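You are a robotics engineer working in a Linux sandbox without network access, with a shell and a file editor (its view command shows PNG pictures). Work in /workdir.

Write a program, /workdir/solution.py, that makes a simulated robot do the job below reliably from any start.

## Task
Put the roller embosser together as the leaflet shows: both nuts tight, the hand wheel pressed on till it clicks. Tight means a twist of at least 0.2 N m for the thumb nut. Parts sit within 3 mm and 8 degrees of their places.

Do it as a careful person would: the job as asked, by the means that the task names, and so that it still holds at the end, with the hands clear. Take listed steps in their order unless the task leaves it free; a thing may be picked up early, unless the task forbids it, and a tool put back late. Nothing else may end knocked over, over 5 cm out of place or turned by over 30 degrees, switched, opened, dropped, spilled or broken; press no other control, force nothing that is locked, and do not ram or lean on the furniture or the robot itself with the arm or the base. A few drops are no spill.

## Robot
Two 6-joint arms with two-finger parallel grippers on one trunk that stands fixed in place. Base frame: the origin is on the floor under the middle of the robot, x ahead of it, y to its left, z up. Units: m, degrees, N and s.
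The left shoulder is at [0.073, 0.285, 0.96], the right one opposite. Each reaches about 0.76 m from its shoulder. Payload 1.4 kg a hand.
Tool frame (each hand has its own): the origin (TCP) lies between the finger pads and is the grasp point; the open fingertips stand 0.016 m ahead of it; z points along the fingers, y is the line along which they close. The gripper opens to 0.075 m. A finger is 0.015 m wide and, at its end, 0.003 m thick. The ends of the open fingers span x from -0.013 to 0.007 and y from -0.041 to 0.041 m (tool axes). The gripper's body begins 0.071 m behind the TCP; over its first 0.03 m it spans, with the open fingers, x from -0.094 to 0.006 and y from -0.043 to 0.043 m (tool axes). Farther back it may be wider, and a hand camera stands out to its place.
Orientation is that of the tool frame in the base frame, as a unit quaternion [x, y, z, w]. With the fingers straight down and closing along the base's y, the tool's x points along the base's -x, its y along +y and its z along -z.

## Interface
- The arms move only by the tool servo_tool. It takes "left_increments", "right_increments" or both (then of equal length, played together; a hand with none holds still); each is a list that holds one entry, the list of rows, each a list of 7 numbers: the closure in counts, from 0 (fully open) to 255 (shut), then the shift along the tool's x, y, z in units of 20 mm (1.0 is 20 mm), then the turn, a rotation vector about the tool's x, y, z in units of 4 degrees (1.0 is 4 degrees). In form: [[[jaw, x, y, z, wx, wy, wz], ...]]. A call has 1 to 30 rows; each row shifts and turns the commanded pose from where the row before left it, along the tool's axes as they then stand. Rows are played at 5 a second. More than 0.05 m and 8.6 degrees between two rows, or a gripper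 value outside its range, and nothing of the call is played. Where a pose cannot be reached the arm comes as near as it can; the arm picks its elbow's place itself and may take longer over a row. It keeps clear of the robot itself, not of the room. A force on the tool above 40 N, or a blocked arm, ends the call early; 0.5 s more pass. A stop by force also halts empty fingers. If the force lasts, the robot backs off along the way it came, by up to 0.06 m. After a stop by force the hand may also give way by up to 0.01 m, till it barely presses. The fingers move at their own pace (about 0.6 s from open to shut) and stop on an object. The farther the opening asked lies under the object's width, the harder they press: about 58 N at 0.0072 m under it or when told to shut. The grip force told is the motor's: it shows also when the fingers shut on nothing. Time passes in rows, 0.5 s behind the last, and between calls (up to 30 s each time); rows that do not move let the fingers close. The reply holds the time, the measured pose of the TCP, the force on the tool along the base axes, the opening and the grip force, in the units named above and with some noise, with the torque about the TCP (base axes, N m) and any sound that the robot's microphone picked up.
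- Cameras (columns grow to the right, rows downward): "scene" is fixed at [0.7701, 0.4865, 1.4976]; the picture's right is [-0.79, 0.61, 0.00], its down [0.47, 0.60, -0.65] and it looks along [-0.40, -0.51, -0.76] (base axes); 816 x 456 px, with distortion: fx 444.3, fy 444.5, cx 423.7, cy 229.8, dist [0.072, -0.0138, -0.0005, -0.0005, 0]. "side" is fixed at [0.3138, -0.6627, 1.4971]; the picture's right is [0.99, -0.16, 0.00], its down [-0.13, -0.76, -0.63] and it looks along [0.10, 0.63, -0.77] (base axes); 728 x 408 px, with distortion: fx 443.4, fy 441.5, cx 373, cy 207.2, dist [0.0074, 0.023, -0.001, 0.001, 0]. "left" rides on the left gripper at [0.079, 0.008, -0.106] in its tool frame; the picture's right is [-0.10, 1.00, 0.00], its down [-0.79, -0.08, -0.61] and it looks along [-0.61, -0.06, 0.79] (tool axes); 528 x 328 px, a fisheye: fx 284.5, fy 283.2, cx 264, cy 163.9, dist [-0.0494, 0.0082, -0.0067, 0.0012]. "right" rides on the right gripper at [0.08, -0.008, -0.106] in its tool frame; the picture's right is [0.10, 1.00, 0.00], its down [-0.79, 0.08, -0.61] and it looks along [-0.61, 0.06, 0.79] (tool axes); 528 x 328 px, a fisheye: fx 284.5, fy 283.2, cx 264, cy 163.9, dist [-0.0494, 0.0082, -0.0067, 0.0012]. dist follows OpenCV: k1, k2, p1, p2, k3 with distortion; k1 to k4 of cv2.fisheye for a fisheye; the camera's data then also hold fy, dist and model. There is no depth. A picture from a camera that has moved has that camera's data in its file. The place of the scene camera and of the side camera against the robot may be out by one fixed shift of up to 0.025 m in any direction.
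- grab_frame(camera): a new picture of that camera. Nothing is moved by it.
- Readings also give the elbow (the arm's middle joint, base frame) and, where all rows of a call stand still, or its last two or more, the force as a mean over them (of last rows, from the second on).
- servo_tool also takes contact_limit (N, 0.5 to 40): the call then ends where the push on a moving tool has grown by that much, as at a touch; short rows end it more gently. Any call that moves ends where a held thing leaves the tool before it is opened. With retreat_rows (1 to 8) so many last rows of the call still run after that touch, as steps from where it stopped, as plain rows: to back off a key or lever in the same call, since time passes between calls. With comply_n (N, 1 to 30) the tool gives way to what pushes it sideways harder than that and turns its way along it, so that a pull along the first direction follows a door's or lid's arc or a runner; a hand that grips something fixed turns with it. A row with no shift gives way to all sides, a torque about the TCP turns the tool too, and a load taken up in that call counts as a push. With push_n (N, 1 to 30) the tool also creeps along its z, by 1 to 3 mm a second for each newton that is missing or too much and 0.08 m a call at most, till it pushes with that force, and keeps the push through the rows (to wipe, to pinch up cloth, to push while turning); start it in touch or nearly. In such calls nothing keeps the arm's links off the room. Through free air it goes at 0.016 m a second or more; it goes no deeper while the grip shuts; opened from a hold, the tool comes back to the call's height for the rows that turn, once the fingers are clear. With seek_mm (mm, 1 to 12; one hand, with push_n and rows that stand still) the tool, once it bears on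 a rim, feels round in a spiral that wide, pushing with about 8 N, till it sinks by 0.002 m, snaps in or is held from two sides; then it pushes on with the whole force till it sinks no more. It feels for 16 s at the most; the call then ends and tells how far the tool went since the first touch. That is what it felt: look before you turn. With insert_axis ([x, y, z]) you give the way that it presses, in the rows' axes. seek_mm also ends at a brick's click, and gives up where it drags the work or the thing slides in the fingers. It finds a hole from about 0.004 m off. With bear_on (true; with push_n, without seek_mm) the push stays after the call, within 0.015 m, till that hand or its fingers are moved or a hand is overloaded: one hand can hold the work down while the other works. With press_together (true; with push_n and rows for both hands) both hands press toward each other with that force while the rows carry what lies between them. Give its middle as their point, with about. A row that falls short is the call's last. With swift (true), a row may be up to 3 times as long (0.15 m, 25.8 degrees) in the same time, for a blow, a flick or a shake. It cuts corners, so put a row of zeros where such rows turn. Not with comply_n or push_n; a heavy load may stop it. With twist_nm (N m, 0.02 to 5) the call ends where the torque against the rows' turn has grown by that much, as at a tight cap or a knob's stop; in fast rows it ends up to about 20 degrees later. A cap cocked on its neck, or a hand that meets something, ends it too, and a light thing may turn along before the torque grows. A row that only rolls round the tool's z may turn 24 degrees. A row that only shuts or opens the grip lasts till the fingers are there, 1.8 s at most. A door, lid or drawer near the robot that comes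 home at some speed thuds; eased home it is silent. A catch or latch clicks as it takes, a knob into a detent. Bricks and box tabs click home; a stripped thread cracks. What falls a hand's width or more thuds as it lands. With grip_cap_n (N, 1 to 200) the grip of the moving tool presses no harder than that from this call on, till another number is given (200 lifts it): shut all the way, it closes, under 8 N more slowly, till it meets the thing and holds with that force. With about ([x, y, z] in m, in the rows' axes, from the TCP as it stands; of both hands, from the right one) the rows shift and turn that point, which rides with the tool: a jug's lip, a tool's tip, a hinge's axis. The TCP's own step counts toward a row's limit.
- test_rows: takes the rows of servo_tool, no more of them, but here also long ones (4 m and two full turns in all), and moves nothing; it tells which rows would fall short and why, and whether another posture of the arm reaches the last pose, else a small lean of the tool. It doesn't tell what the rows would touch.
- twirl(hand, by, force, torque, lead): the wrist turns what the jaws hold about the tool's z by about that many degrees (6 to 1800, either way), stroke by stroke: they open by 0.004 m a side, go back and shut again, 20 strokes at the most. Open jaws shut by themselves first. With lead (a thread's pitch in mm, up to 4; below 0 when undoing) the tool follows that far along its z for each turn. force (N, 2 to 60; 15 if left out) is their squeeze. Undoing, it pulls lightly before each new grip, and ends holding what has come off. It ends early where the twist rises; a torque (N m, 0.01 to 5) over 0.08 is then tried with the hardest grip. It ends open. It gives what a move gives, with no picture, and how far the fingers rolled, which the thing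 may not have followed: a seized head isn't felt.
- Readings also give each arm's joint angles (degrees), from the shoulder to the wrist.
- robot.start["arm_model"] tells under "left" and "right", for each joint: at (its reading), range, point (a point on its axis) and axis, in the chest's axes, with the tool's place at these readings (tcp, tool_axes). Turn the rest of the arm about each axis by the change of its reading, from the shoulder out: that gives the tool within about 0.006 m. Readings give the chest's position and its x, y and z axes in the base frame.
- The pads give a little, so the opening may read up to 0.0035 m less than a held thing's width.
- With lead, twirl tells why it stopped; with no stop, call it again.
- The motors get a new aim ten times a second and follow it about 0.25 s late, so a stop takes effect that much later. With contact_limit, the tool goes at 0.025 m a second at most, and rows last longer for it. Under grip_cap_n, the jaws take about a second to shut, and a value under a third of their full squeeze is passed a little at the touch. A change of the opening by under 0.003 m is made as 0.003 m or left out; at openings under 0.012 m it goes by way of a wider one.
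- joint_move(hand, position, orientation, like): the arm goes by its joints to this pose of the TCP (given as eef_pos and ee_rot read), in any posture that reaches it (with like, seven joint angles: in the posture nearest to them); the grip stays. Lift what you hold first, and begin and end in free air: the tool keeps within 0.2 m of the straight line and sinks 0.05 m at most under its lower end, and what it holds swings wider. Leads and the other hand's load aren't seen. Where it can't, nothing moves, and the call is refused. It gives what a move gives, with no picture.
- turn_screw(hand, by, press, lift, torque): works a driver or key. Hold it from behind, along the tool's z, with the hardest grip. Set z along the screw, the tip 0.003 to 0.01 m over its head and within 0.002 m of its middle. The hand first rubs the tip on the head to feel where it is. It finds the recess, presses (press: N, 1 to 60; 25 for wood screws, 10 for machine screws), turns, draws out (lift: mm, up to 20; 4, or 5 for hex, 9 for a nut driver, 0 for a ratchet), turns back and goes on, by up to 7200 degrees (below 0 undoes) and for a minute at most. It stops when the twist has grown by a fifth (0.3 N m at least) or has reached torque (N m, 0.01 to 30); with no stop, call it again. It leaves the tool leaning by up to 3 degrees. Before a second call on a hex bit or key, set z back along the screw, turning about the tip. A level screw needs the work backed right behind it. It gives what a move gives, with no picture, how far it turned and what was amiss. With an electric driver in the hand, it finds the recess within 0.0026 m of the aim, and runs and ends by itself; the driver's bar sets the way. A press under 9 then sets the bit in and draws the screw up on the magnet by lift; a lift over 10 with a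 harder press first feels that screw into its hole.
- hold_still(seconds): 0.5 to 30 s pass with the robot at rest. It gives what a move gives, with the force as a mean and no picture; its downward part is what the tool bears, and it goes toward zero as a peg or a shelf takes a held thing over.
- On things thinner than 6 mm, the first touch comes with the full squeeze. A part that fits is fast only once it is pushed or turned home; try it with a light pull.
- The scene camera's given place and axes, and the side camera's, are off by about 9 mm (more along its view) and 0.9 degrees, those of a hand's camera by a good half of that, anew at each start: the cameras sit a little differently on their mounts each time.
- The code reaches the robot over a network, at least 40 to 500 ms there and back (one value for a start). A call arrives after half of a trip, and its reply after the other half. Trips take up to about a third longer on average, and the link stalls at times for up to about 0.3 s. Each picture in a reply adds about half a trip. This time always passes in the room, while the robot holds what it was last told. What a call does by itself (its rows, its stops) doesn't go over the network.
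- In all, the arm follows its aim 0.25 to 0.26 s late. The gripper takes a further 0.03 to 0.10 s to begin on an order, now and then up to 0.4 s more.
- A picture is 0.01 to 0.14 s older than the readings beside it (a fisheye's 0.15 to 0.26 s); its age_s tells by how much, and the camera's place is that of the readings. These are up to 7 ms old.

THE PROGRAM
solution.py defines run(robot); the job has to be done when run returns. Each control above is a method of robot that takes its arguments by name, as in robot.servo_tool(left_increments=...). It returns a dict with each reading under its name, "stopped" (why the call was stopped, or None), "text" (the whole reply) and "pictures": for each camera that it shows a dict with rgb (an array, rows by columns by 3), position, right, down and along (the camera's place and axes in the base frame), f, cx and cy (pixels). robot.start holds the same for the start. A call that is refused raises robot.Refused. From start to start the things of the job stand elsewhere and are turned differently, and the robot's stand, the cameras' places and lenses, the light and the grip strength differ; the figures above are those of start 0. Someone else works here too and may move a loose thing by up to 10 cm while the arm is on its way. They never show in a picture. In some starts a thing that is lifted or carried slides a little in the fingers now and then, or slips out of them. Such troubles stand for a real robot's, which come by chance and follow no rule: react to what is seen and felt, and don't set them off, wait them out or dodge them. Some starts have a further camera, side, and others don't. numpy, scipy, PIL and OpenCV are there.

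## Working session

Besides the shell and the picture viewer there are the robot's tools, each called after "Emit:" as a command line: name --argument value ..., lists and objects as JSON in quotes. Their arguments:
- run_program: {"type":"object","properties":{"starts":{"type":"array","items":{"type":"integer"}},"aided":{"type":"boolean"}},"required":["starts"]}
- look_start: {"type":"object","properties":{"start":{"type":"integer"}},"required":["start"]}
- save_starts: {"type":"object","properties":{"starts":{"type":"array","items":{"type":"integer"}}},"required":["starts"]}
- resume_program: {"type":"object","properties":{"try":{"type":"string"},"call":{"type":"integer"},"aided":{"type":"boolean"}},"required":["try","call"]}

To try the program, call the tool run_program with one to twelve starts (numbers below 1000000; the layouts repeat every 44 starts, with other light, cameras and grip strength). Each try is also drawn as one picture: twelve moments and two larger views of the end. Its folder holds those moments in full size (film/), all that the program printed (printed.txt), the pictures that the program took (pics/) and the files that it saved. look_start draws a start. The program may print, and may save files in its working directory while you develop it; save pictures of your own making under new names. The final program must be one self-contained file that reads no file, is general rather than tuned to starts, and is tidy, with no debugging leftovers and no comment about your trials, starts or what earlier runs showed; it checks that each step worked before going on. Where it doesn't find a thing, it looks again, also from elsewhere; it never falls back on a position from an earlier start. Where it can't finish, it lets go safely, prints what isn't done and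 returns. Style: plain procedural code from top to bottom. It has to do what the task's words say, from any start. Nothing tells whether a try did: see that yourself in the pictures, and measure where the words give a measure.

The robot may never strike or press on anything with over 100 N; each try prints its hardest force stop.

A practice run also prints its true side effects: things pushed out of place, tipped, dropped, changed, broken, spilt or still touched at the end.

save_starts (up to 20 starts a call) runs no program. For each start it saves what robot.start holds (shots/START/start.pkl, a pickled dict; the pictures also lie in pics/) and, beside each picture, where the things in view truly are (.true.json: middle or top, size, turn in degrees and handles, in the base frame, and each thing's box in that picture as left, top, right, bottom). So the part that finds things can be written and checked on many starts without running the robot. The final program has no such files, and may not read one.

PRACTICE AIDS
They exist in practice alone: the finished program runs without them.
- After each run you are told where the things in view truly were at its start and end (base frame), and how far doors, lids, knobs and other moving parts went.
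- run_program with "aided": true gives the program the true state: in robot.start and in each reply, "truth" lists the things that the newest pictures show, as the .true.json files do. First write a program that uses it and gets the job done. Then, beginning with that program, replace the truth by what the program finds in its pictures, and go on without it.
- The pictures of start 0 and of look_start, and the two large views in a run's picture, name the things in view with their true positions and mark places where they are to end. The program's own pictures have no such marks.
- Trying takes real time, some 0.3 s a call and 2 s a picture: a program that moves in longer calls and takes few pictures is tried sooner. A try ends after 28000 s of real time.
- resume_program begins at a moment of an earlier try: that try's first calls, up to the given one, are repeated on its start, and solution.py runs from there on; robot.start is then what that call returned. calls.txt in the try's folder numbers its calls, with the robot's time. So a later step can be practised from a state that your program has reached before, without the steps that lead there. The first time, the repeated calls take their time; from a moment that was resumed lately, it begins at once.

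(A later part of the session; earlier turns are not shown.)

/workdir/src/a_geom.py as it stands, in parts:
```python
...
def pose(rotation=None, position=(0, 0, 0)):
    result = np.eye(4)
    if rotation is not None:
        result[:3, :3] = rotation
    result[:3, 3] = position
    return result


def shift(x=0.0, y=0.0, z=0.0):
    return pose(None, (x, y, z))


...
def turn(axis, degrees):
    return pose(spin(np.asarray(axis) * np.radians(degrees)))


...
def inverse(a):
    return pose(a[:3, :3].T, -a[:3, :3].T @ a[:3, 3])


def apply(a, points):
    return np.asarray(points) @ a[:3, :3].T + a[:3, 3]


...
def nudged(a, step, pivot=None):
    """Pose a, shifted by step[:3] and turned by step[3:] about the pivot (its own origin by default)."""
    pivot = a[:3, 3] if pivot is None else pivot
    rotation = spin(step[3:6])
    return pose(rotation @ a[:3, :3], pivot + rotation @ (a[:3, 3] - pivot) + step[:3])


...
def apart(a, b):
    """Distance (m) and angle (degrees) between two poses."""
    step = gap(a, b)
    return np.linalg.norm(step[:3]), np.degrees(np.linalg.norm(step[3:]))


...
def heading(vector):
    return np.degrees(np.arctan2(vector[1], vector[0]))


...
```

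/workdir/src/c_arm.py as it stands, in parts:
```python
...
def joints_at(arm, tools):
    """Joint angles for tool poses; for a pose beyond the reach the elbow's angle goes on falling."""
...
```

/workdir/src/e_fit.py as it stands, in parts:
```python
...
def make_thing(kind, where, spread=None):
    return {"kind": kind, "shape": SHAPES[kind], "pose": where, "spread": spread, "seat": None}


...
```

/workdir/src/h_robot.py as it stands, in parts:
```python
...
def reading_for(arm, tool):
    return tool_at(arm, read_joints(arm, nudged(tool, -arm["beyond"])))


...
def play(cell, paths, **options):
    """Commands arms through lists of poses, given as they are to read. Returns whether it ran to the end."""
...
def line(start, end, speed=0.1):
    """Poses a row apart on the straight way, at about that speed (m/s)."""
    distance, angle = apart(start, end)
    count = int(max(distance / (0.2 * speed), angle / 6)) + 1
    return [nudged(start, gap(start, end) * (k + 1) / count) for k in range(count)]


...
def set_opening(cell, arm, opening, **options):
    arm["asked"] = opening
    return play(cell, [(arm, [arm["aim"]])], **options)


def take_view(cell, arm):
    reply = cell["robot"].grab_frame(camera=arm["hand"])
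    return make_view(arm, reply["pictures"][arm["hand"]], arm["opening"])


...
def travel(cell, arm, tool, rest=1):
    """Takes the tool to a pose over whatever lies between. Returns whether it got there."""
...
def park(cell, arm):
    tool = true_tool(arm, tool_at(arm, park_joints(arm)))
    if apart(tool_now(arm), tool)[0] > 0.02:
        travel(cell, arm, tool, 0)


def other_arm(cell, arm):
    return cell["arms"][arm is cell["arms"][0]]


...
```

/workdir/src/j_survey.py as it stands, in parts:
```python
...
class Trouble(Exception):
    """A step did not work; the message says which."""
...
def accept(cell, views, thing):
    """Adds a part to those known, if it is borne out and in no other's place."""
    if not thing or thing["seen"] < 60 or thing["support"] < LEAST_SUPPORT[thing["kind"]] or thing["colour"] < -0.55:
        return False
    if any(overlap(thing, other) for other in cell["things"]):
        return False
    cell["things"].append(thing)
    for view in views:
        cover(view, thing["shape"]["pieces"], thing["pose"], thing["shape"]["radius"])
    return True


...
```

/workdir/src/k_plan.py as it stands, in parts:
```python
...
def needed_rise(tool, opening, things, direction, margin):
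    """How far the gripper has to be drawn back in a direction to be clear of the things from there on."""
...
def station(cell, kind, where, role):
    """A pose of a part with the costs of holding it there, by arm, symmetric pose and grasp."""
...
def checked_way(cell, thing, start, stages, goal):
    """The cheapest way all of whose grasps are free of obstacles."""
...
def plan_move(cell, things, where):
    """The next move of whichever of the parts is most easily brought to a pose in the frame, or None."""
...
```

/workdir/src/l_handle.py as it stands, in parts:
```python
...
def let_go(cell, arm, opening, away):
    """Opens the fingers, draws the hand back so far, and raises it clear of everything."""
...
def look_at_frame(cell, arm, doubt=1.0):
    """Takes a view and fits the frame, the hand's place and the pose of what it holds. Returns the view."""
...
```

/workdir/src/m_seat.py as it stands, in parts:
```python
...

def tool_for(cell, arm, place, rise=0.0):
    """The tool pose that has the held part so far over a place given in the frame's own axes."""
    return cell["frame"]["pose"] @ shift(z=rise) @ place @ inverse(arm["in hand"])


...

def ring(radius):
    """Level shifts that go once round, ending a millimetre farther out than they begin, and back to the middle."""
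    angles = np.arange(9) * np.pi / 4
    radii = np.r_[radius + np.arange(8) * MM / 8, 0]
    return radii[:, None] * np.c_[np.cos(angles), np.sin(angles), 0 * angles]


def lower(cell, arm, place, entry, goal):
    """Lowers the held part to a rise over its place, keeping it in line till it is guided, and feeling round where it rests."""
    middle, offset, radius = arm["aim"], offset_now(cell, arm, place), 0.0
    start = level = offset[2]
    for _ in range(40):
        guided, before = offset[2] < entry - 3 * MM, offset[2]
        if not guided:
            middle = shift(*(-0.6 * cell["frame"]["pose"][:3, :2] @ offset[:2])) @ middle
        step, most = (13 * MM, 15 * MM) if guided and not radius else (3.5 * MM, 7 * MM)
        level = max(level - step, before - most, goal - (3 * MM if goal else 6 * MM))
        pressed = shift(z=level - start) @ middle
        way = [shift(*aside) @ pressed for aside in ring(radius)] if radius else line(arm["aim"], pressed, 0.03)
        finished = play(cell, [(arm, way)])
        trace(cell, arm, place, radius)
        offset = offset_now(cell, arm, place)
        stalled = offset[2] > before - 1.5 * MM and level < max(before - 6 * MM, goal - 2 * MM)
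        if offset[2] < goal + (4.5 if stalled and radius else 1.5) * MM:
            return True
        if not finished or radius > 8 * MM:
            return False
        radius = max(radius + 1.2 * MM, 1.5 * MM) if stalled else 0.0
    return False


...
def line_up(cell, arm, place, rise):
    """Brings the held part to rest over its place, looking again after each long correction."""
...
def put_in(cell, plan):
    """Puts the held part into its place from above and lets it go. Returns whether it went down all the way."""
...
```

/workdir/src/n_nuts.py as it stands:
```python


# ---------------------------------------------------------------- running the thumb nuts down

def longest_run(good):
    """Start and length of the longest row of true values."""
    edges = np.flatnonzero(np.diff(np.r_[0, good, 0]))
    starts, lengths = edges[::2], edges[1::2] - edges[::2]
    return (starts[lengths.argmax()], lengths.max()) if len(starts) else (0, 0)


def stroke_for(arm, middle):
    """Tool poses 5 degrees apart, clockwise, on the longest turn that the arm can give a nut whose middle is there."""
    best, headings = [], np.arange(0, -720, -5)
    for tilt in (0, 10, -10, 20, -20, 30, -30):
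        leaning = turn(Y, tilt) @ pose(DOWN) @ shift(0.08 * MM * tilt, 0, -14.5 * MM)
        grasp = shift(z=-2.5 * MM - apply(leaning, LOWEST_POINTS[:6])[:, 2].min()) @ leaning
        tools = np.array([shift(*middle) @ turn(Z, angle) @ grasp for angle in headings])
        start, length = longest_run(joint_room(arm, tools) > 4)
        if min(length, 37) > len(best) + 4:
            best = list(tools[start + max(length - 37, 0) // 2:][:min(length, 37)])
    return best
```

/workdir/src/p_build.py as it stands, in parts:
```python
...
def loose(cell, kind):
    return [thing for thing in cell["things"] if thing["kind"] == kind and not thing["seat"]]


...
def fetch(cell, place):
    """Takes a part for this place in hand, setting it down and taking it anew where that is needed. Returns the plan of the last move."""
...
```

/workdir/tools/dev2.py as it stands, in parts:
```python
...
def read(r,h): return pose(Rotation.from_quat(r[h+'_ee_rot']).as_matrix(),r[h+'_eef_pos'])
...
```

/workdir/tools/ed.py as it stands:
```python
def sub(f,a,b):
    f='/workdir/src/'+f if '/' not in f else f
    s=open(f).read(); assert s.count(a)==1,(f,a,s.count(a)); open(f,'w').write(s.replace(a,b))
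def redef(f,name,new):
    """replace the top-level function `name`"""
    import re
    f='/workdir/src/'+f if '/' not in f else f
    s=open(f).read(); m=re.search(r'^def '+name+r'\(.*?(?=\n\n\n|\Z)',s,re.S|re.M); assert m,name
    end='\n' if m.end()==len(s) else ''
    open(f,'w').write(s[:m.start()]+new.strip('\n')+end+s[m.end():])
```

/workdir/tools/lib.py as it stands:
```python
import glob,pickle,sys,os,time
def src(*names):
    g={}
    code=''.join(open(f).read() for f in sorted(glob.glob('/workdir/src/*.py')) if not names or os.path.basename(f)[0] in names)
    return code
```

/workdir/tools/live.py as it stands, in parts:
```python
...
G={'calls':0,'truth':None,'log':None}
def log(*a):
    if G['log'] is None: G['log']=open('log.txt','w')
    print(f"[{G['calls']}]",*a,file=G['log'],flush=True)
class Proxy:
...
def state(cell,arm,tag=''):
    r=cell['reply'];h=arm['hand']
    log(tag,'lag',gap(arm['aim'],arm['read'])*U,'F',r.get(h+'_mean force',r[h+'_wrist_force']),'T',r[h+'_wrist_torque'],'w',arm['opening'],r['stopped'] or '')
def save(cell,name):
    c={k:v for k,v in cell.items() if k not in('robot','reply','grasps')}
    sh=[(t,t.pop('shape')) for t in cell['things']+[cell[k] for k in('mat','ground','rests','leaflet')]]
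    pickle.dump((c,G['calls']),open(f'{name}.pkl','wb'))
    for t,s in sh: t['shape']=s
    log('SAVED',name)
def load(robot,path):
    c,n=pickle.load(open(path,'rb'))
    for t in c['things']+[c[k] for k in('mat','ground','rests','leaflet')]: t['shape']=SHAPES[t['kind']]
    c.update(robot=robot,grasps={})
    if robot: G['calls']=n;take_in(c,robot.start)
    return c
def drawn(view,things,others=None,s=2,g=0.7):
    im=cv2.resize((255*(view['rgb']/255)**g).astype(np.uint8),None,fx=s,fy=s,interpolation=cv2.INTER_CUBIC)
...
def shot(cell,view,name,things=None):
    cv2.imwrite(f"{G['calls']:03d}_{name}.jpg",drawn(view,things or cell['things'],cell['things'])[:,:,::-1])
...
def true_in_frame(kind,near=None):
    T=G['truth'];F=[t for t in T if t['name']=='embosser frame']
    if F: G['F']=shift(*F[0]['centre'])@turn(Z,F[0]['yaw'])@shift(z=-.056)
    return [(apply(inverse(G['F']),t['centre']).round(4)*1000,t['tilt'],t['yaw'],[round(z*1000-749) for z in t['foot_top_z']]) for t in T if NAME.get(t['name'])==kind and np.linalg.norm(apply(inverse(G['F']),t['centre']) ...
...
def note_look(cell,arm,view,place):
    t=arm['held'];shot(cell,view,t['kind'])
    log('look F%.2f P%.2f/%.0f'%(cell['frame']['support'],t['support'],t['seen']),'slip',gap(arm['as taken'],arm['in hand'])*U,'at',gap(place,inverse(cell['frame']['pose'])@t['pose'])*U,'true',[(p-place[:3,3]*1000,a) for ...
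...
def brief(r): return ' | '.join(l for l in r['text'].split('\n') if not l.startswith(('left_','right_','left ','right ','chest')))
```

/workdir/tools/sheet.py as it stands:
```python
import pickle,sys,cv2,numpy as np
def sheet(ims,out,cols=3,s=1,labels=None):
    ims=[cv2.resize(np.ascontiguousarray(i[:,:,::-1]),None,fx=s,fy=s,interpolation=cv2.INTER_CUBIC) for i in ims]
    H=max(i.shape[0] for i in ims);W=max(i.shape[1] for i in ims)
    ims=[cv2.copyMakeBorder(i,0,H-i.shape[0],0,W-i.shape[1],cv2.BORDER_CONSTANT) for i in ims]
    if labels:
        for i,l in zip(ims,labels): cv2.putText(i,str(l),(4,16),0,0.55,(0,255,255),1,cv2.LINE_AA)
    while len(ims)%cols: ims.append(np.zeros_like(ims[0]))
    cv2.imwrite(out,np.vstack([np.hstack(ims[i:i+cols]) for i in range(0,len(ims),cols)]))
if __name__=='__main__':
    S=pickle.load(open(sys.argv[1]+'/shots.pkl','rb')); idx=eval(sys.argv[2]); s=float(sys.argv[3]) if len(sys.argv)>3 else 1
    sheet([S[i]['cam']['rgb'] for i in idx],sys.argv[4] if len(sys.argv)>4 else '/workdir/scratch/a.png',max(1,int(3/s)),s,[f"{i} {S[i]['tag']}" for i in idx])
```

```bash
cd /workdir; cat runs/023_start32/log.txt | cut -c1-200 | head -90
```

```text
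[68] [(array([-80.,  -4., 112.]), 0, -70.0, [107, 117])]
[72] turned 0 w 0.0248 f 7.2 lag [ 0.08  0.46 -1.85 -0.06 -0.02  0.27] F [0.98, -0.09, 0.05] T [0.01, -0.06, 0.04] w 0.0248 
[74]    back lag [ 0.13  0.52 -0.99 -0.12  0.11 -0.21] F [3.2, -0.7, 0.0] T [-0.01, 0.1, -0.03] w 0.0437 
[75]     [2.3 2.9 1.2 2.5] [(array([-80.,  -4., 112.]), 0, 110.0, [107, 117])] [(array([ 0.,  0., 56.]), 0, -90.0, [0, 111])]
[77] turned 1 w 0.0244 f 13.6 lag [ 0.08  0.66 -1.55 -0.05  0.15  0.27] F [1.63, -0.44, 0.13] T [0.06, 0.05, 0.05] w 0.0244 
[79]    back lag [-0.57 -1.18 -0.99  0.05  0.09 -0.21] F [3.8, -0.5, 0.3] T [0.0, 0.0, -0.08] w 0.0444 
[80]     [2.7 3.  1.1 2.5] [(array([-80.,  -3., 111.]), 0, -71.0, [106, 116])] [(array([ 0.,  0., 56.]), 0, -90.0, [0, 111])]
[82] turned 2 w 0.0244 f 6.8 lag [-0.42  0.56 -1.85 -0.27  0.24  0.53] F [2.02, 0.07, 0.02] T [-0.03, 0.0, 0.0] w 0.0244 
[84]    back lag [-0.67 -0.38 -0.19 -0.11  0.27 -0.46] F [0.7, -0.6, -1.0] T [0.03, -0.05, -0.09] w 0.0444 
[85]     [2.5 2.9 1.2 2.6] [(array([-80.,  -3., 111.]), 0, 108.0, [106, 116])] [(array([ 0.,  0., 56.]), 0, -90.0, [0, 111])]
[87] turned 3 w 0.0244 f 10.3 lag [-0.12  0.16 -0.35 -0.13  0.07  0.44] F [0.34, 0.05, -0.12] T [-0.05, -0.05, 0.02] w 0.0241 
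[89]    back lag [ 0.63  0.62 -0.39 -0.01  0.35 -0.14] F [2.9, -1.1, 0.6] T [-0.03, 0.0, -0.07] w 0.044 
[90]     [2.7 2.9 1.4 2.5] [(array([-80.,  -3., 110.]), 0, -73.0, [105, 115])] [(array([ 0.,  0., 56.]), 0, -90.0, [0, 111])]
[92] turned 4 w 0.0244 f 6.7 lag [-0.12  0.66 -0.35 -0.02  0.3   0.52] F [1.85, -0.61, -0.05] T [0.0, -0.03, 0.03] w 0.0237 
[94]    back lag [ 0.73  1.52 -0.09 -0.1   0.27 -0.21] F [4.1, 0.3, -0.6] T [0.02, 0.07, -0.06] w 0.0437 
[96] turned 5 w 0.0241 f 6.0 lag [-0.12 -0.14 -0.15 -0.61  0.28  0.3 ] F [2.07, -1.08, 1.03] T [0.0, -0.06, 0.0] w 0.0241 
[98]    back lag [-0.17 -0.68 -0.09 -0.11  0.27 -0.37] F [4.2, -0.7, -0.8] T [-0.06, 0.03, -0.07] w 0.044 
[99]     [2.2 2.9 1.2 2.5] [(array([-80.,  -3., 109.]), 0, -76.0, [104, 114])] [(array([ 0.,  0., 56.]), 0, -90.0, [0, 111])]
[101] turned 6 w 0.0237 f 11.5 lag [ 0.08  1.16 -0.75 -0.18  0.32  0.53] F [1.88, -0.63, 0.92] T [-0.03, -0.04, 0.0] w 0.0237 
[103]    back lag [-0.17  0.62 -0.59 -0.1   0.27 -0.21] F [-0.6, -0.2, 0.3] T [0.06, 0.02, -0.06] w 0.0437 
[105] turned 7 w 0.0237 f 11.5 lag [-0.22 -0.44 -1.35 -0.29  0.25  0.12] F [3.87, -0.98, 0.35] T [0.04, 0.07, 0.01] w 0.0237 
[107]    back lag [-0.37 -0.38  0.01 -0.05  0.02 -0.3 ] F [0.4, -1.1, 0.0] T [0.03, -0.02, -0.01] w 0.0437 
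[108]     [2.8 3.  1.1 2.6] [(array([-80.,  -3., 108.]), 0, -77.0, [103, 113])] [(array([ 0.,  0., 56.]), 0, -90.0, [0, 111])]
[110] turned 8 w 0.0237 f 11.7 lag [-0.12  0.36 -0.45 -0.09  0.39  0.6 ] F [1.88, -0.71, -0.25] T [-0.05, -0.07, 0.07] w 0.0237 
[112]    back lag [ 1.43 -0.48  0.01 -0.13 -0.05 -0.21] F [2.7, -0.9, 0.7] T [-0.03, 0.03, -0.09] w 0.0437 
[114] turned 9 w 0.0237 f 11.3 lag [-0.02  0.66 -0.75 -0.12  0.23  0.27] F [2.58, -0.85, 0.43] T [-0.01, 0.0, 0.01] w 0.0237 
[116]    back lag [ 0.13  1.32  0.21 -0.12  0.11 -0.37] F [1.7, -0.4, 0.7] T [0.0, -0.02, -0.06] w 0.0437 
[117]     [2.3 3.  1.1 2.6] [(array([-80.,  -3., 107.]), 0, -76.0, [102, 112])] [(array([ 0.,  0., 56.]), 0, -90.0, [0, 111])]
[119] turned 10 w 0.0237 f 21.9 lag [-0.32 -0.54 -0.65 -0.27  0.41  0.28] F [2.87, -1.0, 0.36] T [-0.06, -0.01, 0.01] w 0.0237 
[121]    back lag [ 1.13  1.42 -0.29 -0.12  0.11 -0.29] F [-1.7, -0.5, 0.3] T [0.02, -0.03, -0.05] w 0.0437 
[123] turned 11 w 0.0241 f 6.1 lag [-0.52 -0.34 -0.65 -0.32  0.33  1.18] F [2.16, -0.92, 0.09] T [-0.03, 0.0, 0.16] w 0.0241 
[125]    back lag [ 1.03  0.22  0.01  0.06  0.26 -0.3 ] F [5.0, 0.6, -0.4] T [-0.05, 0.06, -0.04] w 0.044 
[126]     [2.2 2.9 1.1 2.7] [(array([-80.,  -3., 106.]), 0, -72.0, [101, 111])] [(array([ 0.,  0., 56.]), 0, -90.0, [0, 111])]
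[128] STOPPED servo_tool stopped in row 10 (left hand): the held thing left the tool; the commanded pose is now the measured one
[128] turned 12 w 0.0241 f 11.2 lag [ 0. -0. -0.  0.  0.  0.] F [-0.5, 0.4, -0.9] T [-0.04, 0.01, -0.04] w 0.0 stopped in row 10 (left hand): the held thing left the tool; the commanded pose is now th
[130]    back lag [-0.77  3.32  0.21  1.08 -0.08 -0.34] F [1.1, -0.8, 0.5] T [0.01, 0.04, -0.09] w 0.044 
[132] STOPPED servo_tool stopped in row 6 (left hand): the held thing left the tool; the commanded pose is now the measured one
[132] turned 13 w 0.0237 f 11.8 lag [ 0.  0. -0.  0.  0.  0.] F [-3.4, 0.0, -0.9] T [-0.06, -0.09, -0.04] w 0.0 stopped in row 6 (left hand): the held thing left the tool; the commanded pose is now th
```

```bash
cd /workdir; cat > solution.py <<'EOF'
import sys; sys.path.insert(0,'/workdir/tools')
from live import *
def run(robot):
    cell=load(Proxy(robot),'/workdir/runs/022_start32/nut1.pkl');arm=cell['arms'][0];nut=arm['held']
    log(true_in_frame('nut'));arm['held']=None
    mid=apply(cell['frame']['pose'],SEATS[11]['pose'][:3,3])
    tools=stroke_for(arm,mid)
    R=[reading_for(arm,t) for t in tools];arm['aim']=R[0]
    for i in range(4):
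        t0=cell['reply']['time_s']
        arm['asked']=.0215
        ok=play(cell,[(arm,R[:1]*2+(R[4::4] if i==0 else R[1:]))],swift=True,grip_cap_n=200,twist_nm=.15);state(cell,arm,'turned %d f %.1f'%(i,cell['reply']['left_finger_force']));t2=cell['reply']['time_s']
        log(brief(cell['reply']),heading(arm['read'][:3,0])-heading(R[0][:3,0]))
        if not ok: break
        arm['asked']=.042
        play(cell,[(arm,R[-1:]*2+R[-5::-4])],swift=True);state(cell,arm,'   back');t4=cell['reply']['time_s']
        v=take_view(cell,arm);log('   ',np.diff([t0,t2,t4]),true_in_frame('nut'),true_in_frame('frame'))
    v=take_view(cell,arm);log(true_in_frame('nut'),true_in_frame('frame'))
    set_opening(cell,arm,0);state(cell,arm,'shut')
    h0=heading(arm['read'][:3,0])
    for lead in (1.5,2.5,2.5,3.3,3.3,3.3,4,4,5,5,6.5,8):
        lag=gap(arm['aim'],arm['read'])[5]
        aim=nudged(arm['aim'],np.r_[0,0,0,0,0,lag-np.radians(lead)],mid)
        play(cell,[(arm,[aim]*3)]);state(cell,arm,'lead %.1f at %.1f'%(lead,heading(arm['read'][:3,0])-h0))
        if lead>3: v=take_view(cell,arm);log('    ',true_in_frame('nut'),true_in_frame('frame'))
EOF
```

```text
(no output)
```

Emit:
resume_program --try "023_start32" --call 117 --aided true

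```text
start 32: the program ran to its end; ended at 239 s after 31 calls; force stops 0; side effects: em nut0 is still touched; picture: runs/024_start32/film.png
truly, at the start (base frame, m): embosser frame middle [0.353, 0.16, 0.805], turned -90.0 degrees; half bearing middle [0.219, -0.142, 0.756], turned -126.0 degrees; double bearing middle [0.314, 0.01, 0.764], turned -115.0 degrees; half bearing middle [0.24, -0.192, 0.756], turned -90.0 degrees; spring pad middle [0.354, -0.165, 0.755], turned -3.0 degrees; half bearing middle [0.239, -0.226, 0.756], turned 92.0 degrees; double bearing middle [0.369, -0.257, 0.755], turned -115.0 degrees; half bearing middle [0.306, -0.03, 0.756], turned -90.0 degrees; spring pad middle [0.43, -0.217, 0.755], turned 112.0 degrees; rubber roller middle [0.254, 0.39, 0.764], turned 0.0 degrees; flower roller middle [0.331, 0.4, 0.764], turned -180.0 degrees; top bridge middle [0.451, 0.424, 0.752], turned 49.0 degrees; feed plate middle [0.45, -0.12, 0.762], turned -90.0 degrees; thumb nut middle [0.287, -0.082, 0.754], turned -113.0 degrees; thumb nut middle [0.3, -0.26, 0.745], turned -12.0 degrees; hand wheel middle [0.376, -0.04, 0.773], turned -180.0 degrees
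truly, at the end (base frame, m): embosser frame middle [0.352, 0.16, 0.805], turned -90.0 degrees; half bearing middle [0.219, -0.142, 0.756], turned -127.0 degrees; double bearing middle [0.314, 0.01, 0.764], turned -115.0 degrees; half bearing middle [0.24, -0.192, 0.756], turned -90.0 degrees; spring pad middle [0.354, -0.165, 0.755], turned -3.0 degrees; half bearing middle [0.239, -0.226, 0.756], turned 92.0 degrees; double bearing middle [0.369, -0.257, 0.755], turned -115.0 degrees; half bearing middle [0.306, -0.03, 0.756], turned -90.0 degrees; spring pad middle [0.43, -0.217, 0.755], turned 112.0 degrees; rubber roller middle [0.254, 0.391, 0.764], turned 0.0 degrees; flower roller middle [0.331, 0.4, 0.764], turned 180.0 degrees; top bridge middle [0.37, 0.16, 0.847], turned -90.0 degrees; feed plate middle [0.45, -0.12, 0.762], turned -90.0 degrees; thumb nut middle [0.349, 0.24, 0.855], turned -94.0 degrees; thumb nut middle [0.3, -0.26, 0.745], turned -12.0 degrees; hand wheel middle [0.376, -0.04, 0.773], turned 180.0 degrees
```

```bash
cd /workdir; cat runs/024_start32/log.txt | cut -c1-260 | head -90
```

```text
[68] [(array([-80.,  -3., 107.]), 0, -76.0, [102, 112])]
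[69] turned 0 f 21.4 lag [-0.12  0.26 -0.45 -0.34  0.34  0.61] F [1.4, -1.0, 0.3] T [0.01, -0.14, 0.07] w 0.0237 
[69] time_s: 197.2 180.5677055676389
[70]    back lag [ 0.03 -0.18  0.01 -0.04  0.18 -0.46] F [2.7, -0.1, -0.2] T [-0.03, 0.08, -0.05] w 0.0414 
[71]     [3.8 3.3] [(array([-80.,  -3., 107.]), 0, 104.0, [102, 112])] [(array([ 0.,  0., 56.]), 0, -90.0, [0, 111])]
[73] turned 1 f 21.7 lag [ 0.08  0.56 -0.35 -0.08  0.23  1.33] F [4.6, -1.6, 0.1] T [0.02, 0.23, 0.23] w 0.0237 
[73] time_s: 212.9 181.28954096094105
[74]    back lag [-0.07  0.82  0.11 -0.2   0.2  -0.36] F [4.7, 0.7, 0.2] T [0.0, 0.01, -0.04] w 0.0414 
[75]     [12.4  3.1] [(array([-80.,  -3., 106.]), 0, -75.0, [101, 111])] [(array([ 0.,  0., 56.]), 0, -90.0, [0, 111])]
[76] STOPPED servo_tool stopped in row 5 (left hand): the torque grew by the amount asked; the commanded pose is now the measured one
[76] turned 2 f 20.0 lag [-0.  0.  0.  0.  0.  0.] F [2.1, 0.9, 0.8] T [-0.04, -0.15, -0.07] w 0.0237 stopped in row 5 (left hand): the torque grew by the amount asked; the commanded pose is now the measured one
[76] time_s: 218.2 | stopped in row 5 (left hand): the torque grew by the amount asked; the commanded pose is now the measured one -2.71328050777241
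[77] [(array([-80.,  -3., 106.]), 0, -80.0, [101, 111])] [(array([ 0.,  0., 56.]), 0, -90.0, [0, 111])]
[78] shut lag [-0.2  -0.1  -0.1  -0.    0.   -0.09] F [1.35, 0.7, 0.43] T [-0.08, -0.09, -0.05] w 0.0229 
[79] lead 1.5 at -0.2 lag [-0.08 -0.42 -0.1  -0.01  0.    1.34] F [-2.78, 0.46, -0.39] T [-0.04, -0.12, 0.14] w 0.0229 
[80] lead 2.5 at -0.8 lag [-0.17 -0.34 -0.1   0.05  0.06  1.85] F [-3.34, -0.28, 0.06] T [0.02, -0.06, 0.21] w 0.0229 
[81] lead 2.5 at -1.1 lag [-0.17 -0.35 -0.1  -0.05 -0.    2.25] F [-1.93, -0.3, 0.22] T [0.02, 0.07, 0.18] w 0.0229 
[82] lead 3.3 at -2.4 lag [-0.06 -0.36  0.   -0.17  0.08  2.  ] F [-3.48, 0.19, -0.29] T [-0.03, -0.02, 0.2] w 0.0229 
[83]      [(array([-80.,  -3., 106.]), 0, -82.0, [101, 111])] [(array([ 0.,  0., 56.]), 0, -90.0, [0, 111])]
[84] lead 3.3 at -3.3 lag [ 0.05 -0.28  0.3   0.02  0.54  2.3 ] F [-3.31, 0.94, 0.16] T [-0.1, -0.04, 0.27] w 0.0229 
[85]      [(array([-80.,  -3., 106.]), 0, -82.0, [101, 111])] [(array([ 0.,  0., 56.]), 0, -90.0, [0, 111])]
[86] lead 3.3 at -3.9 lag [ 0.06 -0.2   0.2   0.04  0.28  2.73] F [0.34, 0.71, 0.07] T [-0.06, 0.12, 0.25] w 0.0229 
[87]      [(array([-80.,  -3., 106.]), 0, -83.0, [101, 111])] [(array([ 0.,  0., 56.]), 0, -90.0, [0, 111])]
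[88] lead 4.0 at -5.2 lag [ 0.17 -0.22  0.3  -0.08  0.37  2.7 ] F [-1.18, 0.48, 0.34] T [-0.2, -0.07, 0.29] w 0.0229 
[89]      [(array([-80.,  -3., 106.]), 0, -84.0, [101, 111])] [(array([ 0.,  0., 56.]), 0, -90.0, [0, 111])]
[90] lead 4.0 at -6.0 lag [ 0.08 -0.24  0.3  -0.02  0.44  3.17] F [-0.25, 0.59, 0.71] T [0.02, 0.22, 0.29] w 0.0229 
[91]      [(array([-80.,  -3., 106.]), 0, -85.0, [101, 111])] [(array([ 0.,  0., 56.]), 0, -90.0, [0, 111])]
[92] lead 5.0 at -8.0 lag [ 0.2   0.13  0.4  -0.19  0.37  3.04] F [-1.65, 0.31, -0.1] T [-0.05, 0.01, 0.34] w 0.0229 
[93]      [(array([-80.,  -3., 106.]), 0, -87.0, [101, 111])] [(array([ 0.,  0., 56.]), 0, -90.0, [0, 111])]
[94] lead 5.0 at -9.4 lag [ 0.21  0.1   0.4  -0.03  0.25  3.66] F [-2.18, 1.0, -0.02] T [-0.05, -0.06, 0.4] w 0.0229 
[95]      [(array([-80.,  -3., 106.]), 0, -88.0, [101, 111])] [(array([ 0.,  0., 56.]), 0, -90.0, [0, 111])]
[96] lead 6.5 at -11.9 lag [ 0.33  0.06  0.4  -0.23  0.2   3.93] F [-0.55, 1.43, 0.99] T [-0.13, -0.15, 0.48] w 0.0233 
[97]      [(array([-80.,  -3., 106.]), 0, -90.0, [101, 111])] [(array([ 0.,  0., 56.]), 0, -90.0, [0, 111])]
[98] lead 8.0 at -15.6 lag [ 0.35  0.09  0.6  -0.13  0.24  4.34] F [-1.58, 0.9, 0.49] T [0.03, 0.07, 0.5] w 0.0233 
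[99]      [(array([-80.,  -3., 106.]), 0, -94.0, [101, 111])] [(array([ 0.,  0., 56.]), 0, -90.0, [0, 111])]
```

```bash
cd /workdir; cat >> src/n_nuts.py <<'EOF'


def twist_lag(arm):
    """By how many degrees the hand trails a clockwise command; the wrist gives a degree for about 0.115 N m."""
    return np.degrees(gap(arm["aim"], arm["read"])[5])


def tighten(cell, arm, middle):
    """Turns the nut on with the hardest grip till it takes about 0.37 N m. Returns whether it did."""
    set_opening(cell, arm, 0.0)
    for _ in range(9):
        aim = nudged(arm["aim"], np.r_[np.zeros(5), np.radians(twist_lag(arm) - 5)], middle)
        if not play(cell, [(arm, [aim] * 2)]) or arm["opening"] < 0.018:
            return False
        log('   tighten', twist_lag(arm), cell['reply'][arm['hand'] + '_wrist_torque'])
        if twist_lag(arm) > 3.2:
            return True
    return False


def screw_down(cell, nut, turned):
    """Runs a nut down its stud, quickly for the first five turns, and tightens it. Returns whether it is tight."""
    middle = (cell["frame"]["pose"] @ nut["seat"]["pose"])[:3, 3]
    arm, tools = max(((arm, stroke_for(arm, middle)) for arm in cell["arms"]),
                     key=lambda choice: len(choice[1]) - 20 * np.linalg.norm(middle - choice[0]["shoulder"]))
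    if len(tools) < 9:
        raise Trouble("a thumb nut is out of reach")
    park(cell, other_arm(cell, arm))
    arm["asked"] = NUT_OPEN
    travel(cell, arm, shift(z=0.018) @ tools[0])
    look_at_frame(cell, arm)
    tools = [shift(*((cell["frame"]["pose"] @ nut["seat"]["pose"])[:3, 3] - middle)) @ tool for tool in tools]
    stroke, tight = [reading_for(arm, tool) for tool in tools], False
    play(cell, [(arm, line(arm["aim"], stroke[0], 0.05))])
    while turned < 9 * 360 and not tight:
        turned += 5 * (len(stroke) - 1)
        arm["asked"] = NUT_HELD
        rows = stroke[::-4 if turned < 5.6 * 360 else -2][::-1]
        free = play(cell, [(arm, [arm["aim"]] + rows)], swift=True, twist_nm=0.15)
        log('stroke', turned, free, twist_lag(arm), arm['opening'])
        if arm["opening"] < 0.018:
            break
        if not free or twist_lag(arm) > 1.2:
            tight = tighten(cell, arm, middle)
        if not tight:
            arm["asked"] = NUT_OPEN
            here = np.argmin([apart(arm["aim"], reading)[1] for reading in stroke])
            play(cell, [(arm, [arm["aim"]] * 2 + stroke[:here + 1:4][::-1])], swift=True)
    let_go(cell, arm, NUT_OPEN, 0.02 * Z)
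    return tight
EOF
cat > /tmp/e.py <<'EOF'
import sys; sys.path.insert(0,'/workdir/tools')
from ed import *
sub('n_nuts.py','def longest_run','NUT_OPEN, NUT_HELD = 0.043, 0.0215\n\n\ndef longest_run')
s=open('/workdir/src/m_seat.py').read()
s=s[:s.index('def tool_for')]+'''def guide_axes(kind):
    """Two directions across the way on which a part goes in, and the direction that it comes from, in the frame's axes."""
    return np.transpose([Y, Z, X]) if kind == "wheel" else np.eye(3)


def tool_for(cell, arm, place, rise):
    """The tool pose that has the held part so far off a place given in the frame's own axes."""
    return cell["frame"]["pose"] @ shift(*rise * guide_axes(arm["held"]["kind"])[:, 2]) @ place @ inverse(arm["in hand"])


def offset_now(cell, arm, place):
    """From a place in the frame to the held part, along its guide axes."""
    return (apply(inverse(cell["frame"]["pose"]), arm["held"]["pose"][:3, 3]) - place[:3, 3]) @ guide_axes(arm["held"]["kind"])


'''+s[s.index('def ring'):]
open('/workdir/src/m_seat.py','w').write(s)
sub('m_seat.py','"""Level shifts that go','"""Shifts that go')
sub('m_seat.py','''    start = level = offset[2]
''','''    axes = cell["frame"]["pose"][:3, :3] @ guide_axes(arm["held"]["kind"])
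    start = level = offset[2]
''')
sub('m_seat.py','''cell["frame"]["pose"][:3, :2] @ offset[:2]''','''axes[:, :2] @ offset[:2]''')
sub('m_seat.py','''pressed = shift(z=level - start) @ middle''','''pressed = shift(*(level - start) * axes[:, 2]) @ middle''')
sub('m_seat.py','''[shift(*aside) @ pressed for''','''[shift(*axes @ aside) @ pressed for''')
EOF
python3 /tmp/e.py
cat > scratch/w1.py <<'EOF'
import sys; sys.path[:0]=['/workdir/tools']
from live import *
cell=load(None,'/workdir/runs/020_start32/s10.pkl');S=SEATS[-1];t=loose(cell,'wheel')[0]
print(t['pose'],cell['frame']['pose'])
goal=station(cell,'wheel',cell['frame']['pose']@S['pose'],'seat');start=station(cell,'wheel',t['pose'],'start')
g=cell['grasps']['wheel'];print(len(g['costs']),start['best'].min(1),goal['best'].min(1),(start['best']+goal['best']).min(1))
t0=time.time();c,m=checked_way(cell,t,start,[],goal);print(c,time.time()-t0,len(start['checked']),len(goal['checked']),start['best'].min(1),goal['best'].min(1))
for (v,k),r in list(goal['checked'].items())[:40:2]:
    T=inverse(cell['frame']['pose'])@goal['poses'][v]@g['poses'][k];print(T[:3,3]*1000,T[:3,0],T[:3,2],r['rise']*1000)
EOF
export OMP_NUM_THREADS=1 OPENBLAS_NUM_THREADS=1; python3 scratch/w1.py
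```

```text
[[-0.   -1.   -0.    0.38]
 [ 1.   -0.    0.   -0.04]
 [-0.   -0.    1.    0.77]
 [ 0.    0.    0.    1.  ]] [[ 0.    1.    0.    0.35]
 [-1.    0.   -0.    0.16]
 [-0.   -0.    1.    0.75]
 [ 0.    0.    0.    1.  ]]
236 [6.12 5.9 ] [6.41 6.15] [31.81 44.74]
inf 0.2732851505279541 24 24 [6.12 5.9 ] [6.41 6.15]
[102.96  20.45  43.12] [0.98 0.09 0.15] [ 0.17 -0.49 -0.85] 98.76555384082458
[102.44  21.93  45.68] [0.98 0.09 0.15] [ 0.17 -0.49 -0.85] 98.76555384082457
[106.38  22.28  46.28] [0.98 0.09 0.15] [ 0.17 -0.49 -0.85] 94.7038473932816
[100.92  21.73  45.32] [0.94 0.17 0.3 ] [ 0.34 -0.47 -0.81] 116.03507543169512
[102.97  18.91  40.44] [0.94 0.17 0.3 ] [ 0.34 -0.47 -0.81] 114.9431647288965
[105.71  21.    44.07] [0.94 0.17 0.3 ] [ 0.34 -0.47 -0.81] 111.77836434179149
[100.92  20.39  45.95] [0.94 0.12 0.32] [ 0.34 -0.32 -0.88] 116.07502451866476
[102.97  18.46  40.65] [0.94 0.12 0.32] [ 0.34 -0.32 -0.88] 115.32811360852472
[105.71  14.    44.07] [ 0.94 -0.17  0.3 ] [ 0.34  0.47 -0.81] 112.05134201749115
[106.73  15.41  41.63] [ 0.94 -0.17  0.3 ] [ 0.34  0.47 -0.81] 111.50538666609185
[105.71  19.9   44.58] [0.94 0.12 0.32] [ 0.34 -0.32 -0.88] 111.8183134287611
[101.95  13.88  42.32] [ 0.94 -0.22  0.26] [ 0.34  0.6  -0.72] 115.60839275581182
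```

```bash
cd /workdir; cat > /tmp/e.py <<'EOF'
import sys; sys.path.insert(0,'/workdir/tools')
from ed import *
sub('j_survey.py','''    cell["things"].append(thing)
''','''    if thing["kind"] in ("flower", "wheel") and thing["pose"][:3, 0] @ cell["mat"]["pose"][:3, 1] > 0:
        thing["pose"] = thing["pose"] @ turn(Z, 180)
    cell["things"].append(thing)
''')
sub('/workdir/tools/live.py',"    c.update(robot=robot,grasps={})\n","""    c.update(robot=robot,grasps={})
    for t in c['things']:
        if t['kind'] in('flower','wheel') and not t['seat'] and t['pose'][1,0]>0: t['pose']=t['pose']@turn(Z,180)
""")
EOF
python3 /tmp/e.py
cat > scratch/w1.py <<'EOF'
import sys; sys.path[:0]=['/workdir/tools']
from live import *
for n in ('020_start32/s10','020_start32/s2'):
    cell=load(None,f'/workdir/runs/{n}.pkl');S=SEATS[-1];t=loose(cell,'wheel')[0]
    p=plan_move(cell,[t],cell['frame']['pose']@S['pose']);T=inverse(cell['frame']['pose'])@p['end']@p['grasp']
    print(p['cost'],p['moves'],p['arm']['hand'],T[:3,3]*1000,T[:3,0],T[:3,2],np.degrees(joints_at(p['arm'],p['end']@p['grasp'])))
EOF
export OMP_NUM_THREADS=1 OPENBLAS_NUM_THREADS=1; python3 scratch/w1.py
```

```text
12.596973 1 left [104.   17.5  41. ] [-1.  0. -0.] [-0.  0. -1.] [-42.78  43.99  88.42  47.78  -0.09  46.97]
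12.600409 1 left [104.   17.5  41. ] [-1.  0. -0.] [-0.  0. -1.] [-42.87  43.96  88.48  47.75  -0.08  47.09]
```

```bash
cd /workdir; cat > solution.py <<'EOF'
import sys; sys.path.insert(0,'/workdir/tools')
from live import *
def run(robot):
    cell=load(Proxy(robot),'/workdir/runs/019_start32/s1.pkl')
    log(true_in_frame('half'))
    S=SEATS[2];plan=fetch(cell,S);t=plan['thing']
    ok=put_in(cell,plan);t['seat']=S;t['pose']=cell['frame']['pose']@S['pose']
    S=SEATS[-1];plan=fetch(cell,S);arm=plan['arm'];log(true_in_frame('rubber'),arm['opening'])
    place=inverse(cell['frame']['pose'])@plan['end']
    travel(cell, arm, tool_for(cell, arm, place, .032))
    line_up(cell, arm, place, .022)
    save(cell,'w0')
    ok=lower(cell,arm,place,.014,.009)
    v=look_at_frame(cell,arm);note_look(cell,arm,v,place);log(ok,true_in_frame('wheel'),true_in_frame('rubber'));state(cell,arm)
    save(cell,'w1')
    R0=arm['read'];x=cell['frame']['pose'][:3,0]
    for i in range(8):
        step=gap(arm['read'],R0);step[:3]-=x*(step[:3]@x);step[:3]-=x*.004
        play(cell,[(arm,line(arm['aim'],nudged(arm['aim'],step),.03)+[nudged(arm['aim'],step)]*2)]);state(cell,arm,f'push {gap(R0,arm["read"])*U}')
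        if i%2: v=take_view(cell,arm);log(true_in_frame('wheel'),true_in_frame('rubber'),G['F'][:3,3]*1000)
    shot(cell,v,'end')
EOF
```

```text
(no output)
```

Emit:
resume_program --try "019_start32" --call 119 --aided true

```text
start 32: the program ran to its end; ended at 244 s after 56 calls; force stops 0; side effects: em wheel is still touched; picture: runs/025_start32/film.png
truly, at the start (base frame, m): embosser frame middle [0.353, 0.16, 0.805], turned -90.0 degrees; half bearing middle [0.219, -0.142, 0.756], turned -126.0 degrees; double bearing middle [0.314, 0.01, 0.764], turned -115.0 degrees; half bearing middle [0.24, -0.192, 0.756], turned -90.0 degrees; spring pad middle [0.354, -0.165, 0.755], turned -3.0 degrees; half bearing middle [0.239, -0.226, 0.756], turned 92.0 degrees; double bearing middle [0.369, -0.257, 0.755], turned -115.0 degrees; half bearing middle [0.306, -0.03, 0.756], turned -90.0 degrees; spring pad middle [0.43, -0.217, 0.755], turned 112.0 degrees; rubber roller middle [0.254, 0.39, 0.764], turned 0.0 degrees; flower roller middle [0.331, 0.4, 0.764], turned -180.0 degrees; top bridge middle [0.451, 0.424, 0.752], turned 49.0 degrees; feed plate middle [0.45, -0.12, 0.762], turned -90.0 degrees; thumb nut middle [0.287, -0.082, 0.754], turned -113.0 degrees; thumb nut middle [0.3, -0.26, 0.745], turned -12.0 degrees; hand wheel middle [0.376, -0.04, 0.773], turned -180.0 degrees
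truly, at the end (base frame, m): embosser frame middle [0.353, 0.16, 0.805], turned -90.0 degrees; half bearing middle [0.37, 0.241, 0.78], turned 90.0 degrees; double bearing middle [0.314, 0.01, 0.764], turned -115.0 degrees; half bearing middle [0.24, -0.192, 0.756], turned -90.0 degrees; spring pad middle [0.354, -0.165, 0.755], turned -3.0 degrees; half bearing middle [0.37, 0.08, 0.78], turned 90.0 degrees; double bearing middle [0.369, -0.257, 0.755], turned -115.0 degrees; half bearing middle [0.306, -0.03, 0.756], turned -90.0 degrees; spring pad middle [0.43, -0.217, 0.755], turned 112.0 degrees; rubber roller middle [0.37, 0.152, 0.787], turned 0.0 degrees; flower roller middle [0.331, 0.4, 0.764], turned -180.0 degrees; top bridge middle [0.451, 0.424, 0.752], turned 49.0 degrees; feed plate middle [0.45, -0.12, 0.762], turned -90.0 degrees; thumb nut middle [0.287, -0.082, 0.754], turned -113.0 degrees; thumb nut middle [0.3, -0.26, 0.745], turned -12.0 degrees; hand wheel middle [0.371, 0.056, 0.787], turned -143.0 degrees
```

```bash
cd /workdir; cat runs/025_start32/log.txt | cut -c1-260 | head -90
```

```text
[119] [(array([-80.,  18.,  31.]), 0, 89.0, [24, 38]), (array([81., 18., 31.]), 0, 90.0, [24, 38])]
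[119] PLAN rubber roller left cost 40 moves 1 rise 0.0
[122] hover 0.40 [ 0.5   0.16  0.04 -0.03  0.    0.44] beyond [-0.52 -0.52 -0.03 -0.04  0.07 -0.1 ]
[128] look F0.53 P0.46/581 slip [-0.41 -0.02  0.5   0.   -1.25 -0.15] at [-2.68 -1.71 73.02  0.22  1.48 -0.58] true [(array([ 8. , -1.5, 74. ]), 90)]
[132] look F0.56 P0.45/485 slip [-0.54 -0.07  0.57  0.   -1.41 -0.11] at [ 0.77  0.06 20.98  0.33 -0.07 -0.35] true [(array([11. ,  0.5, 22. ]), 89)]
[135]    r0.0 [ 0.55 -0.47 11.11 -0.26 -0.08  0.12] [-5.0, 0.3, -1.4]
[136]    r0.0 [-0.29  0.38  7.87 -0.34 -0.12  0.29] [-1.6, -0.7, -1.3]
[137]    r0.0 [-0.18  1.1   6.16 -0.01 -0.14  0.22] [-0.9, -0.9, -1.1]
[138]    r0.0 [-0.48  0.12  2.35 -0.03 -0.13  0.3 ] [-0.4, -0.8, -1.5]
[139]    r0.0 [-0.9  -0.16 -0.32 -0.01  0.18  0.18] [-4.8, 0.7, 2.7]
[141] PLAN hand wheel left cost 13 moves 1 rise 0.0
[143] hover 0.48 [0.1  0.14 0.38 0.   0.   0.25] beyond [-1.1   2.01 -0.85  0.28  0.09  0.09]
[150] [(array([10., 17., 38.]), 90, 0.0, [17, 58])] 0.0466
[152] look F0.41 P0.28/416 slip [1.48 0.01 0.68 0.   0.15 0.09] at [33.11 -1.24 -4.41  0.57 -0.21 -0.06] true []
[155] look F0.43 P0.29/350 slip [ 1.26 -0.06  0.58 -0.01 -1.03  0.38] at [22.61 -0.68 -1.36 -0.23 -1.05 -0.28] true []
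[157] SAVED w0
[158]    r0.0 [20.34  0.42  0.65  0.18 -0.03  0.08] [4.0, -5.0, -1.8]
[159]    r0.0 [16.26 -0.66 -2.22 -0.04  0.22  0.08] [3.0, -2.7, -1.2]
[160]    r0.0 [13.4   0.13 -1.21  0.06  0.    0.08] [1.3, -1.5, -0.8]
[161]    r0.0 [11.67  0.69 -0.07  0.22 -0.3  -0.09] [2.5, -3.4, -0.3]
[162]    r0.0 [10.45  1.15  0.12  0.23 -0.61 -0.1 ] [1.1, -2.3, -0.7]
[163] look F0.50 P0.43/242 slip [ 1.04  0.1   0.64 -0.   -1.77  0.16] at [11.25  1.03  0.33  0.1  -1.39 -0.  ] true [(array([11. ,  1.5, -1. ]), 91)]
[163] True [(array([115.,  19.,  37.]), 91, 158.0, [13, 62])] [(array([ 9., 18., 38.]), 90, 0.0, [17, 58])]
[163]  lag [-1.08 -5.6  -9.6  -0.63 -0.18 -0.07] F [1.1, -2.3, -0.7] T [0.0, -0.03, 0.05] w 0.0466 
[163] SAVED w1
[164] push [-1.    7.   -0.1   0.25  0.4   0.16] lag [-2.04 -2.6  -9.7  -0.38  0.23  0.09] F [2.63, -2.91, -1.05] T [-0.02, 0.03, 0.0] w 0.0466 
[165] push [-0.3  10.   -0.1   0.17 -0.    0.16] lag [-2.24 -3.6  -9.81 -0.22  0.22  0.24] F [0.59, -1.8, -0.76] T [-0.01, -0.05, -0.01] w 0.0466 
[166] [(array([104.,  19.,  37.]), 91, 154.0, [13, 62])] [(array([ 8., 18., 38.]), 90, 0.0, [17, 58])] [352. 160. 749.]
[167] push [-0.4  10.8  -0.3  -0.48 -0.49  0.01] lag [ -2.51  -6.81 -10.13  -0.7   -0.26   0.25] F [1.96, -3.78, -1.11] T [0.02, -0.01, 0.04] w 0.0466 
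[168] push [-0.2  11.3  -0.4  -1.23  0.25 -0.28] lag [ -2.58 -10.31 -10.55  -1.93  -0.01  -0.02] F [0.7, -4.12, 0.34] T [0.03, -0.1, 0.02] w 0.0466 
[169] [(array([104.,  19.,  37.]), 89, -152.0, [13, 62])] [(array([ 8., 18., 38.]), 90, 0.0, [17, 58])] [352. 160. 749.]
[170] push [-0.1  11.7   0.2  -0.89 -0.08 -0.05] lag [ -2.54 -13.91 -10.37  -2.82  -0.1   -0.08] F [0.26, -3.68, -0.37] T [0.09, -0.04, 0.04] w 0.0466 
[171] push [-0.3  12.4   0.1  -0.73 -0.08 -0.14] lag [ -2.7  -17.21 -10.29  -3.56  -0.18  -0.22] F [-1.78, -2.9, -0.75] T [0.02, -0.06, 0.05] w 0.0466 
[172] [(array([104.,  19.,  38.]), 89, -153.0, [13, 62])] [(array([ 8., 18., 38.]), 90, 0.0, [17, 59])] [352. 160. 749.]
[173] push [-0.2  12.6   0.2  -0.57  0.08 -0.06] lag [ -2.75 -21.01 -10.11  -4.13  -0.11  -0.27] F [-2.89, -2.27, -0.63] T [0.04, -0.07, 0.03] w 0.0466 
[174] push [-0.1  12.9  -0.1  -0.89 -0.24  0.03] lag [ -2.7  -24.71 -10.23  -5.02  -0.36  -0.26] F [0.98, -6.92, -0.63] T [0.04, 0.04, 0.02] w 0.0466 
[175] [(array([104.,  18.,  38.]), 89, -143.0, [13, 62])] [(array([ 8., 17., 38.]), 90, 0.0, [17, 58])] [353. 160. 749.]
```

```bash
cd /workdir; cat > scratch/w2.py <<'EOF'
import sys; sys.path[:0]=['/workdir/tools']
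from live import *
things=[make_thing('frame',np.eye(4))]+[make_thing(S['kind'],S['pose']) for S in SEATS]+[make_thing('ground',np.eye(4))]
fixed=[t for t in things if t['kind'] in('bridge','feed','nut','rubber','flower','ground')]
def clear(tool,op,T):
    lo,hi=-1,6
    for m in (6,5,4,3,2,1,0):
        if needed_rise(tool,op,T,-tool[:3,2],m*MM)<=0: return m
    return -1
Gd=np.stack(np.meshgrid(np.arange(-30,6),[0],np.arange(-20,16)),-1).reshape(-1,3).astype(float)
Gd=Gd[Gd[:,0]>np.interp(-Gd[:,2],-FINGER[:,0],FINGER[:,1])]*MM
res=[]
for side in (1,-1):
 for flare in (1,-1):
  for tilt in (20,30,40,50,55,60,65,70):
    z=np.array([0,side*np.sin(np.radians(tilt)),-np.cos(np.radians(tilt))]);y=flare*X;R=np.c_[np.cross(y,z),y,z]
    best=None
    for ty in np.arange(-6,16,2.):
      for tz in np.arange(36,62,2.):
        tip=np.array([92,17.5+side*(ty-17.5),tz])*MM;tool=pose(R,tip-.016*z)
        P=apply(tool,Gd);r=np.hypot(P[:,1]-.0175,P[:,2]-.038).min()*1000
        if r>19: continue
        m=clear(shift(x=.002)@tool,.054,fixed)   # inner face at 67
        m2=clear(shift(x=.002)@tool,.047,fixed)   # inner face at 70.5
        m=min(m,m2)
        if m>=0: res.append((side,flare,tilt,m,round(r,1),ty,tz,R[2,0].round(2)))
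import collections
B=collections.defaultdict(dict)
for s,f,t,m,r,ty,tz,xz in res:
    if m not in B[s,f,t,xz] or B[s,f,t,xz][m][0]>r: B[s,f,t,xz][m]=(r,ty,tz)
for k,v in B.items(): print(k,{m:tuple(map(float,x)) for m,x in sorted(v.items())})
EOF
export OMP_NUM_THREADS=1 OPENBLAS_NUM_THREADS=1; time python3 scratch/w2.py
```

```text
(1, 1, 30, np.float64(0.5)) {0: (17.1, 6.0, 50.0)}
(1, 1, 40, np.float64(0.64)) {0: (15.3, 12.0, 52.0), 1: (18.1, 10.0, 54.0)}
(-1, 1, 60, np.float64(-0.87)) {0: (18.1, -2.0, 36.0)}
(-1, 1, 65, np.float64(-0.91)) {0: (15.8, 4.0, 44.0), 1: (18.4, 2.0, 46.0)}
(-1, -1, 20, np.float64(0.34)) {0: (13.9, 0.0, 40.0), 1: (13.2, 0.0, 36.0), 2: (15.4, -2.0, 38.0), 3: (15.2, -2.0, 36.0), 4: (17.2, -4.0, 36.0)}
(-1, -1, 30, np.float64(0.5)) {0: (8.2, 10.0, 42.0), 1: (9.3, 8.0, 42.0), 2: (10.6, 6.0, 42.0), 3: (12.2, 4.0, 42.0), 4: (13.7, 0.0, 36.0), 5: (15.0, 2.0, 44.0), 6: (16.6, -2.0, 40.0)}
(-1, -1, 40, np.float64(0.64)) {0: (8.5, 6.0, 36.0), 1: (9.1, 12.0, 44.0), 2: (10.2, 8.0, 42.0), 3: (11.5, 6.0, 42.0), 4: (13.0, 4.0, 42.0), 5: (13.2, 8.0, 46.0), 6: (14.4, 4.0, 44.0)}
(-1, -1, 50, np.float64(0.77)) {0: (8.0, 10.0, 40.0), 1: (9.1, 12.0, 44.0), 2: (10.1, 14.0, 48.0), 3: (11.1, 6.0, 40.0), 4: (12.1, 8.0, 44.0), 5: (13.2, 10.0, 48.0), 6: (14.7, 8.0, 48.0)}
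(-1, -1, 55, np.float64(0.82)) {0: (8.5, 14.0, 46.0), 1: (9.7, 14.0, 48.0), 2: (10.1, 12.0, 46.0), 3: (11.1, 14.0, 50.0), 4: (12.5, 12.0, 50.0), 5: (14.0, 10.0, 50.0), 6: (15.7, 8.0, 50.0)}
(-1, -1, 60, np.float64(0.87)) {0: (14.0, 14.0, 54.0), 1: (15.1, 12.0, 54.0)}
real	0m39.819s
user	0m39.393s
sys	0m0.092s
```

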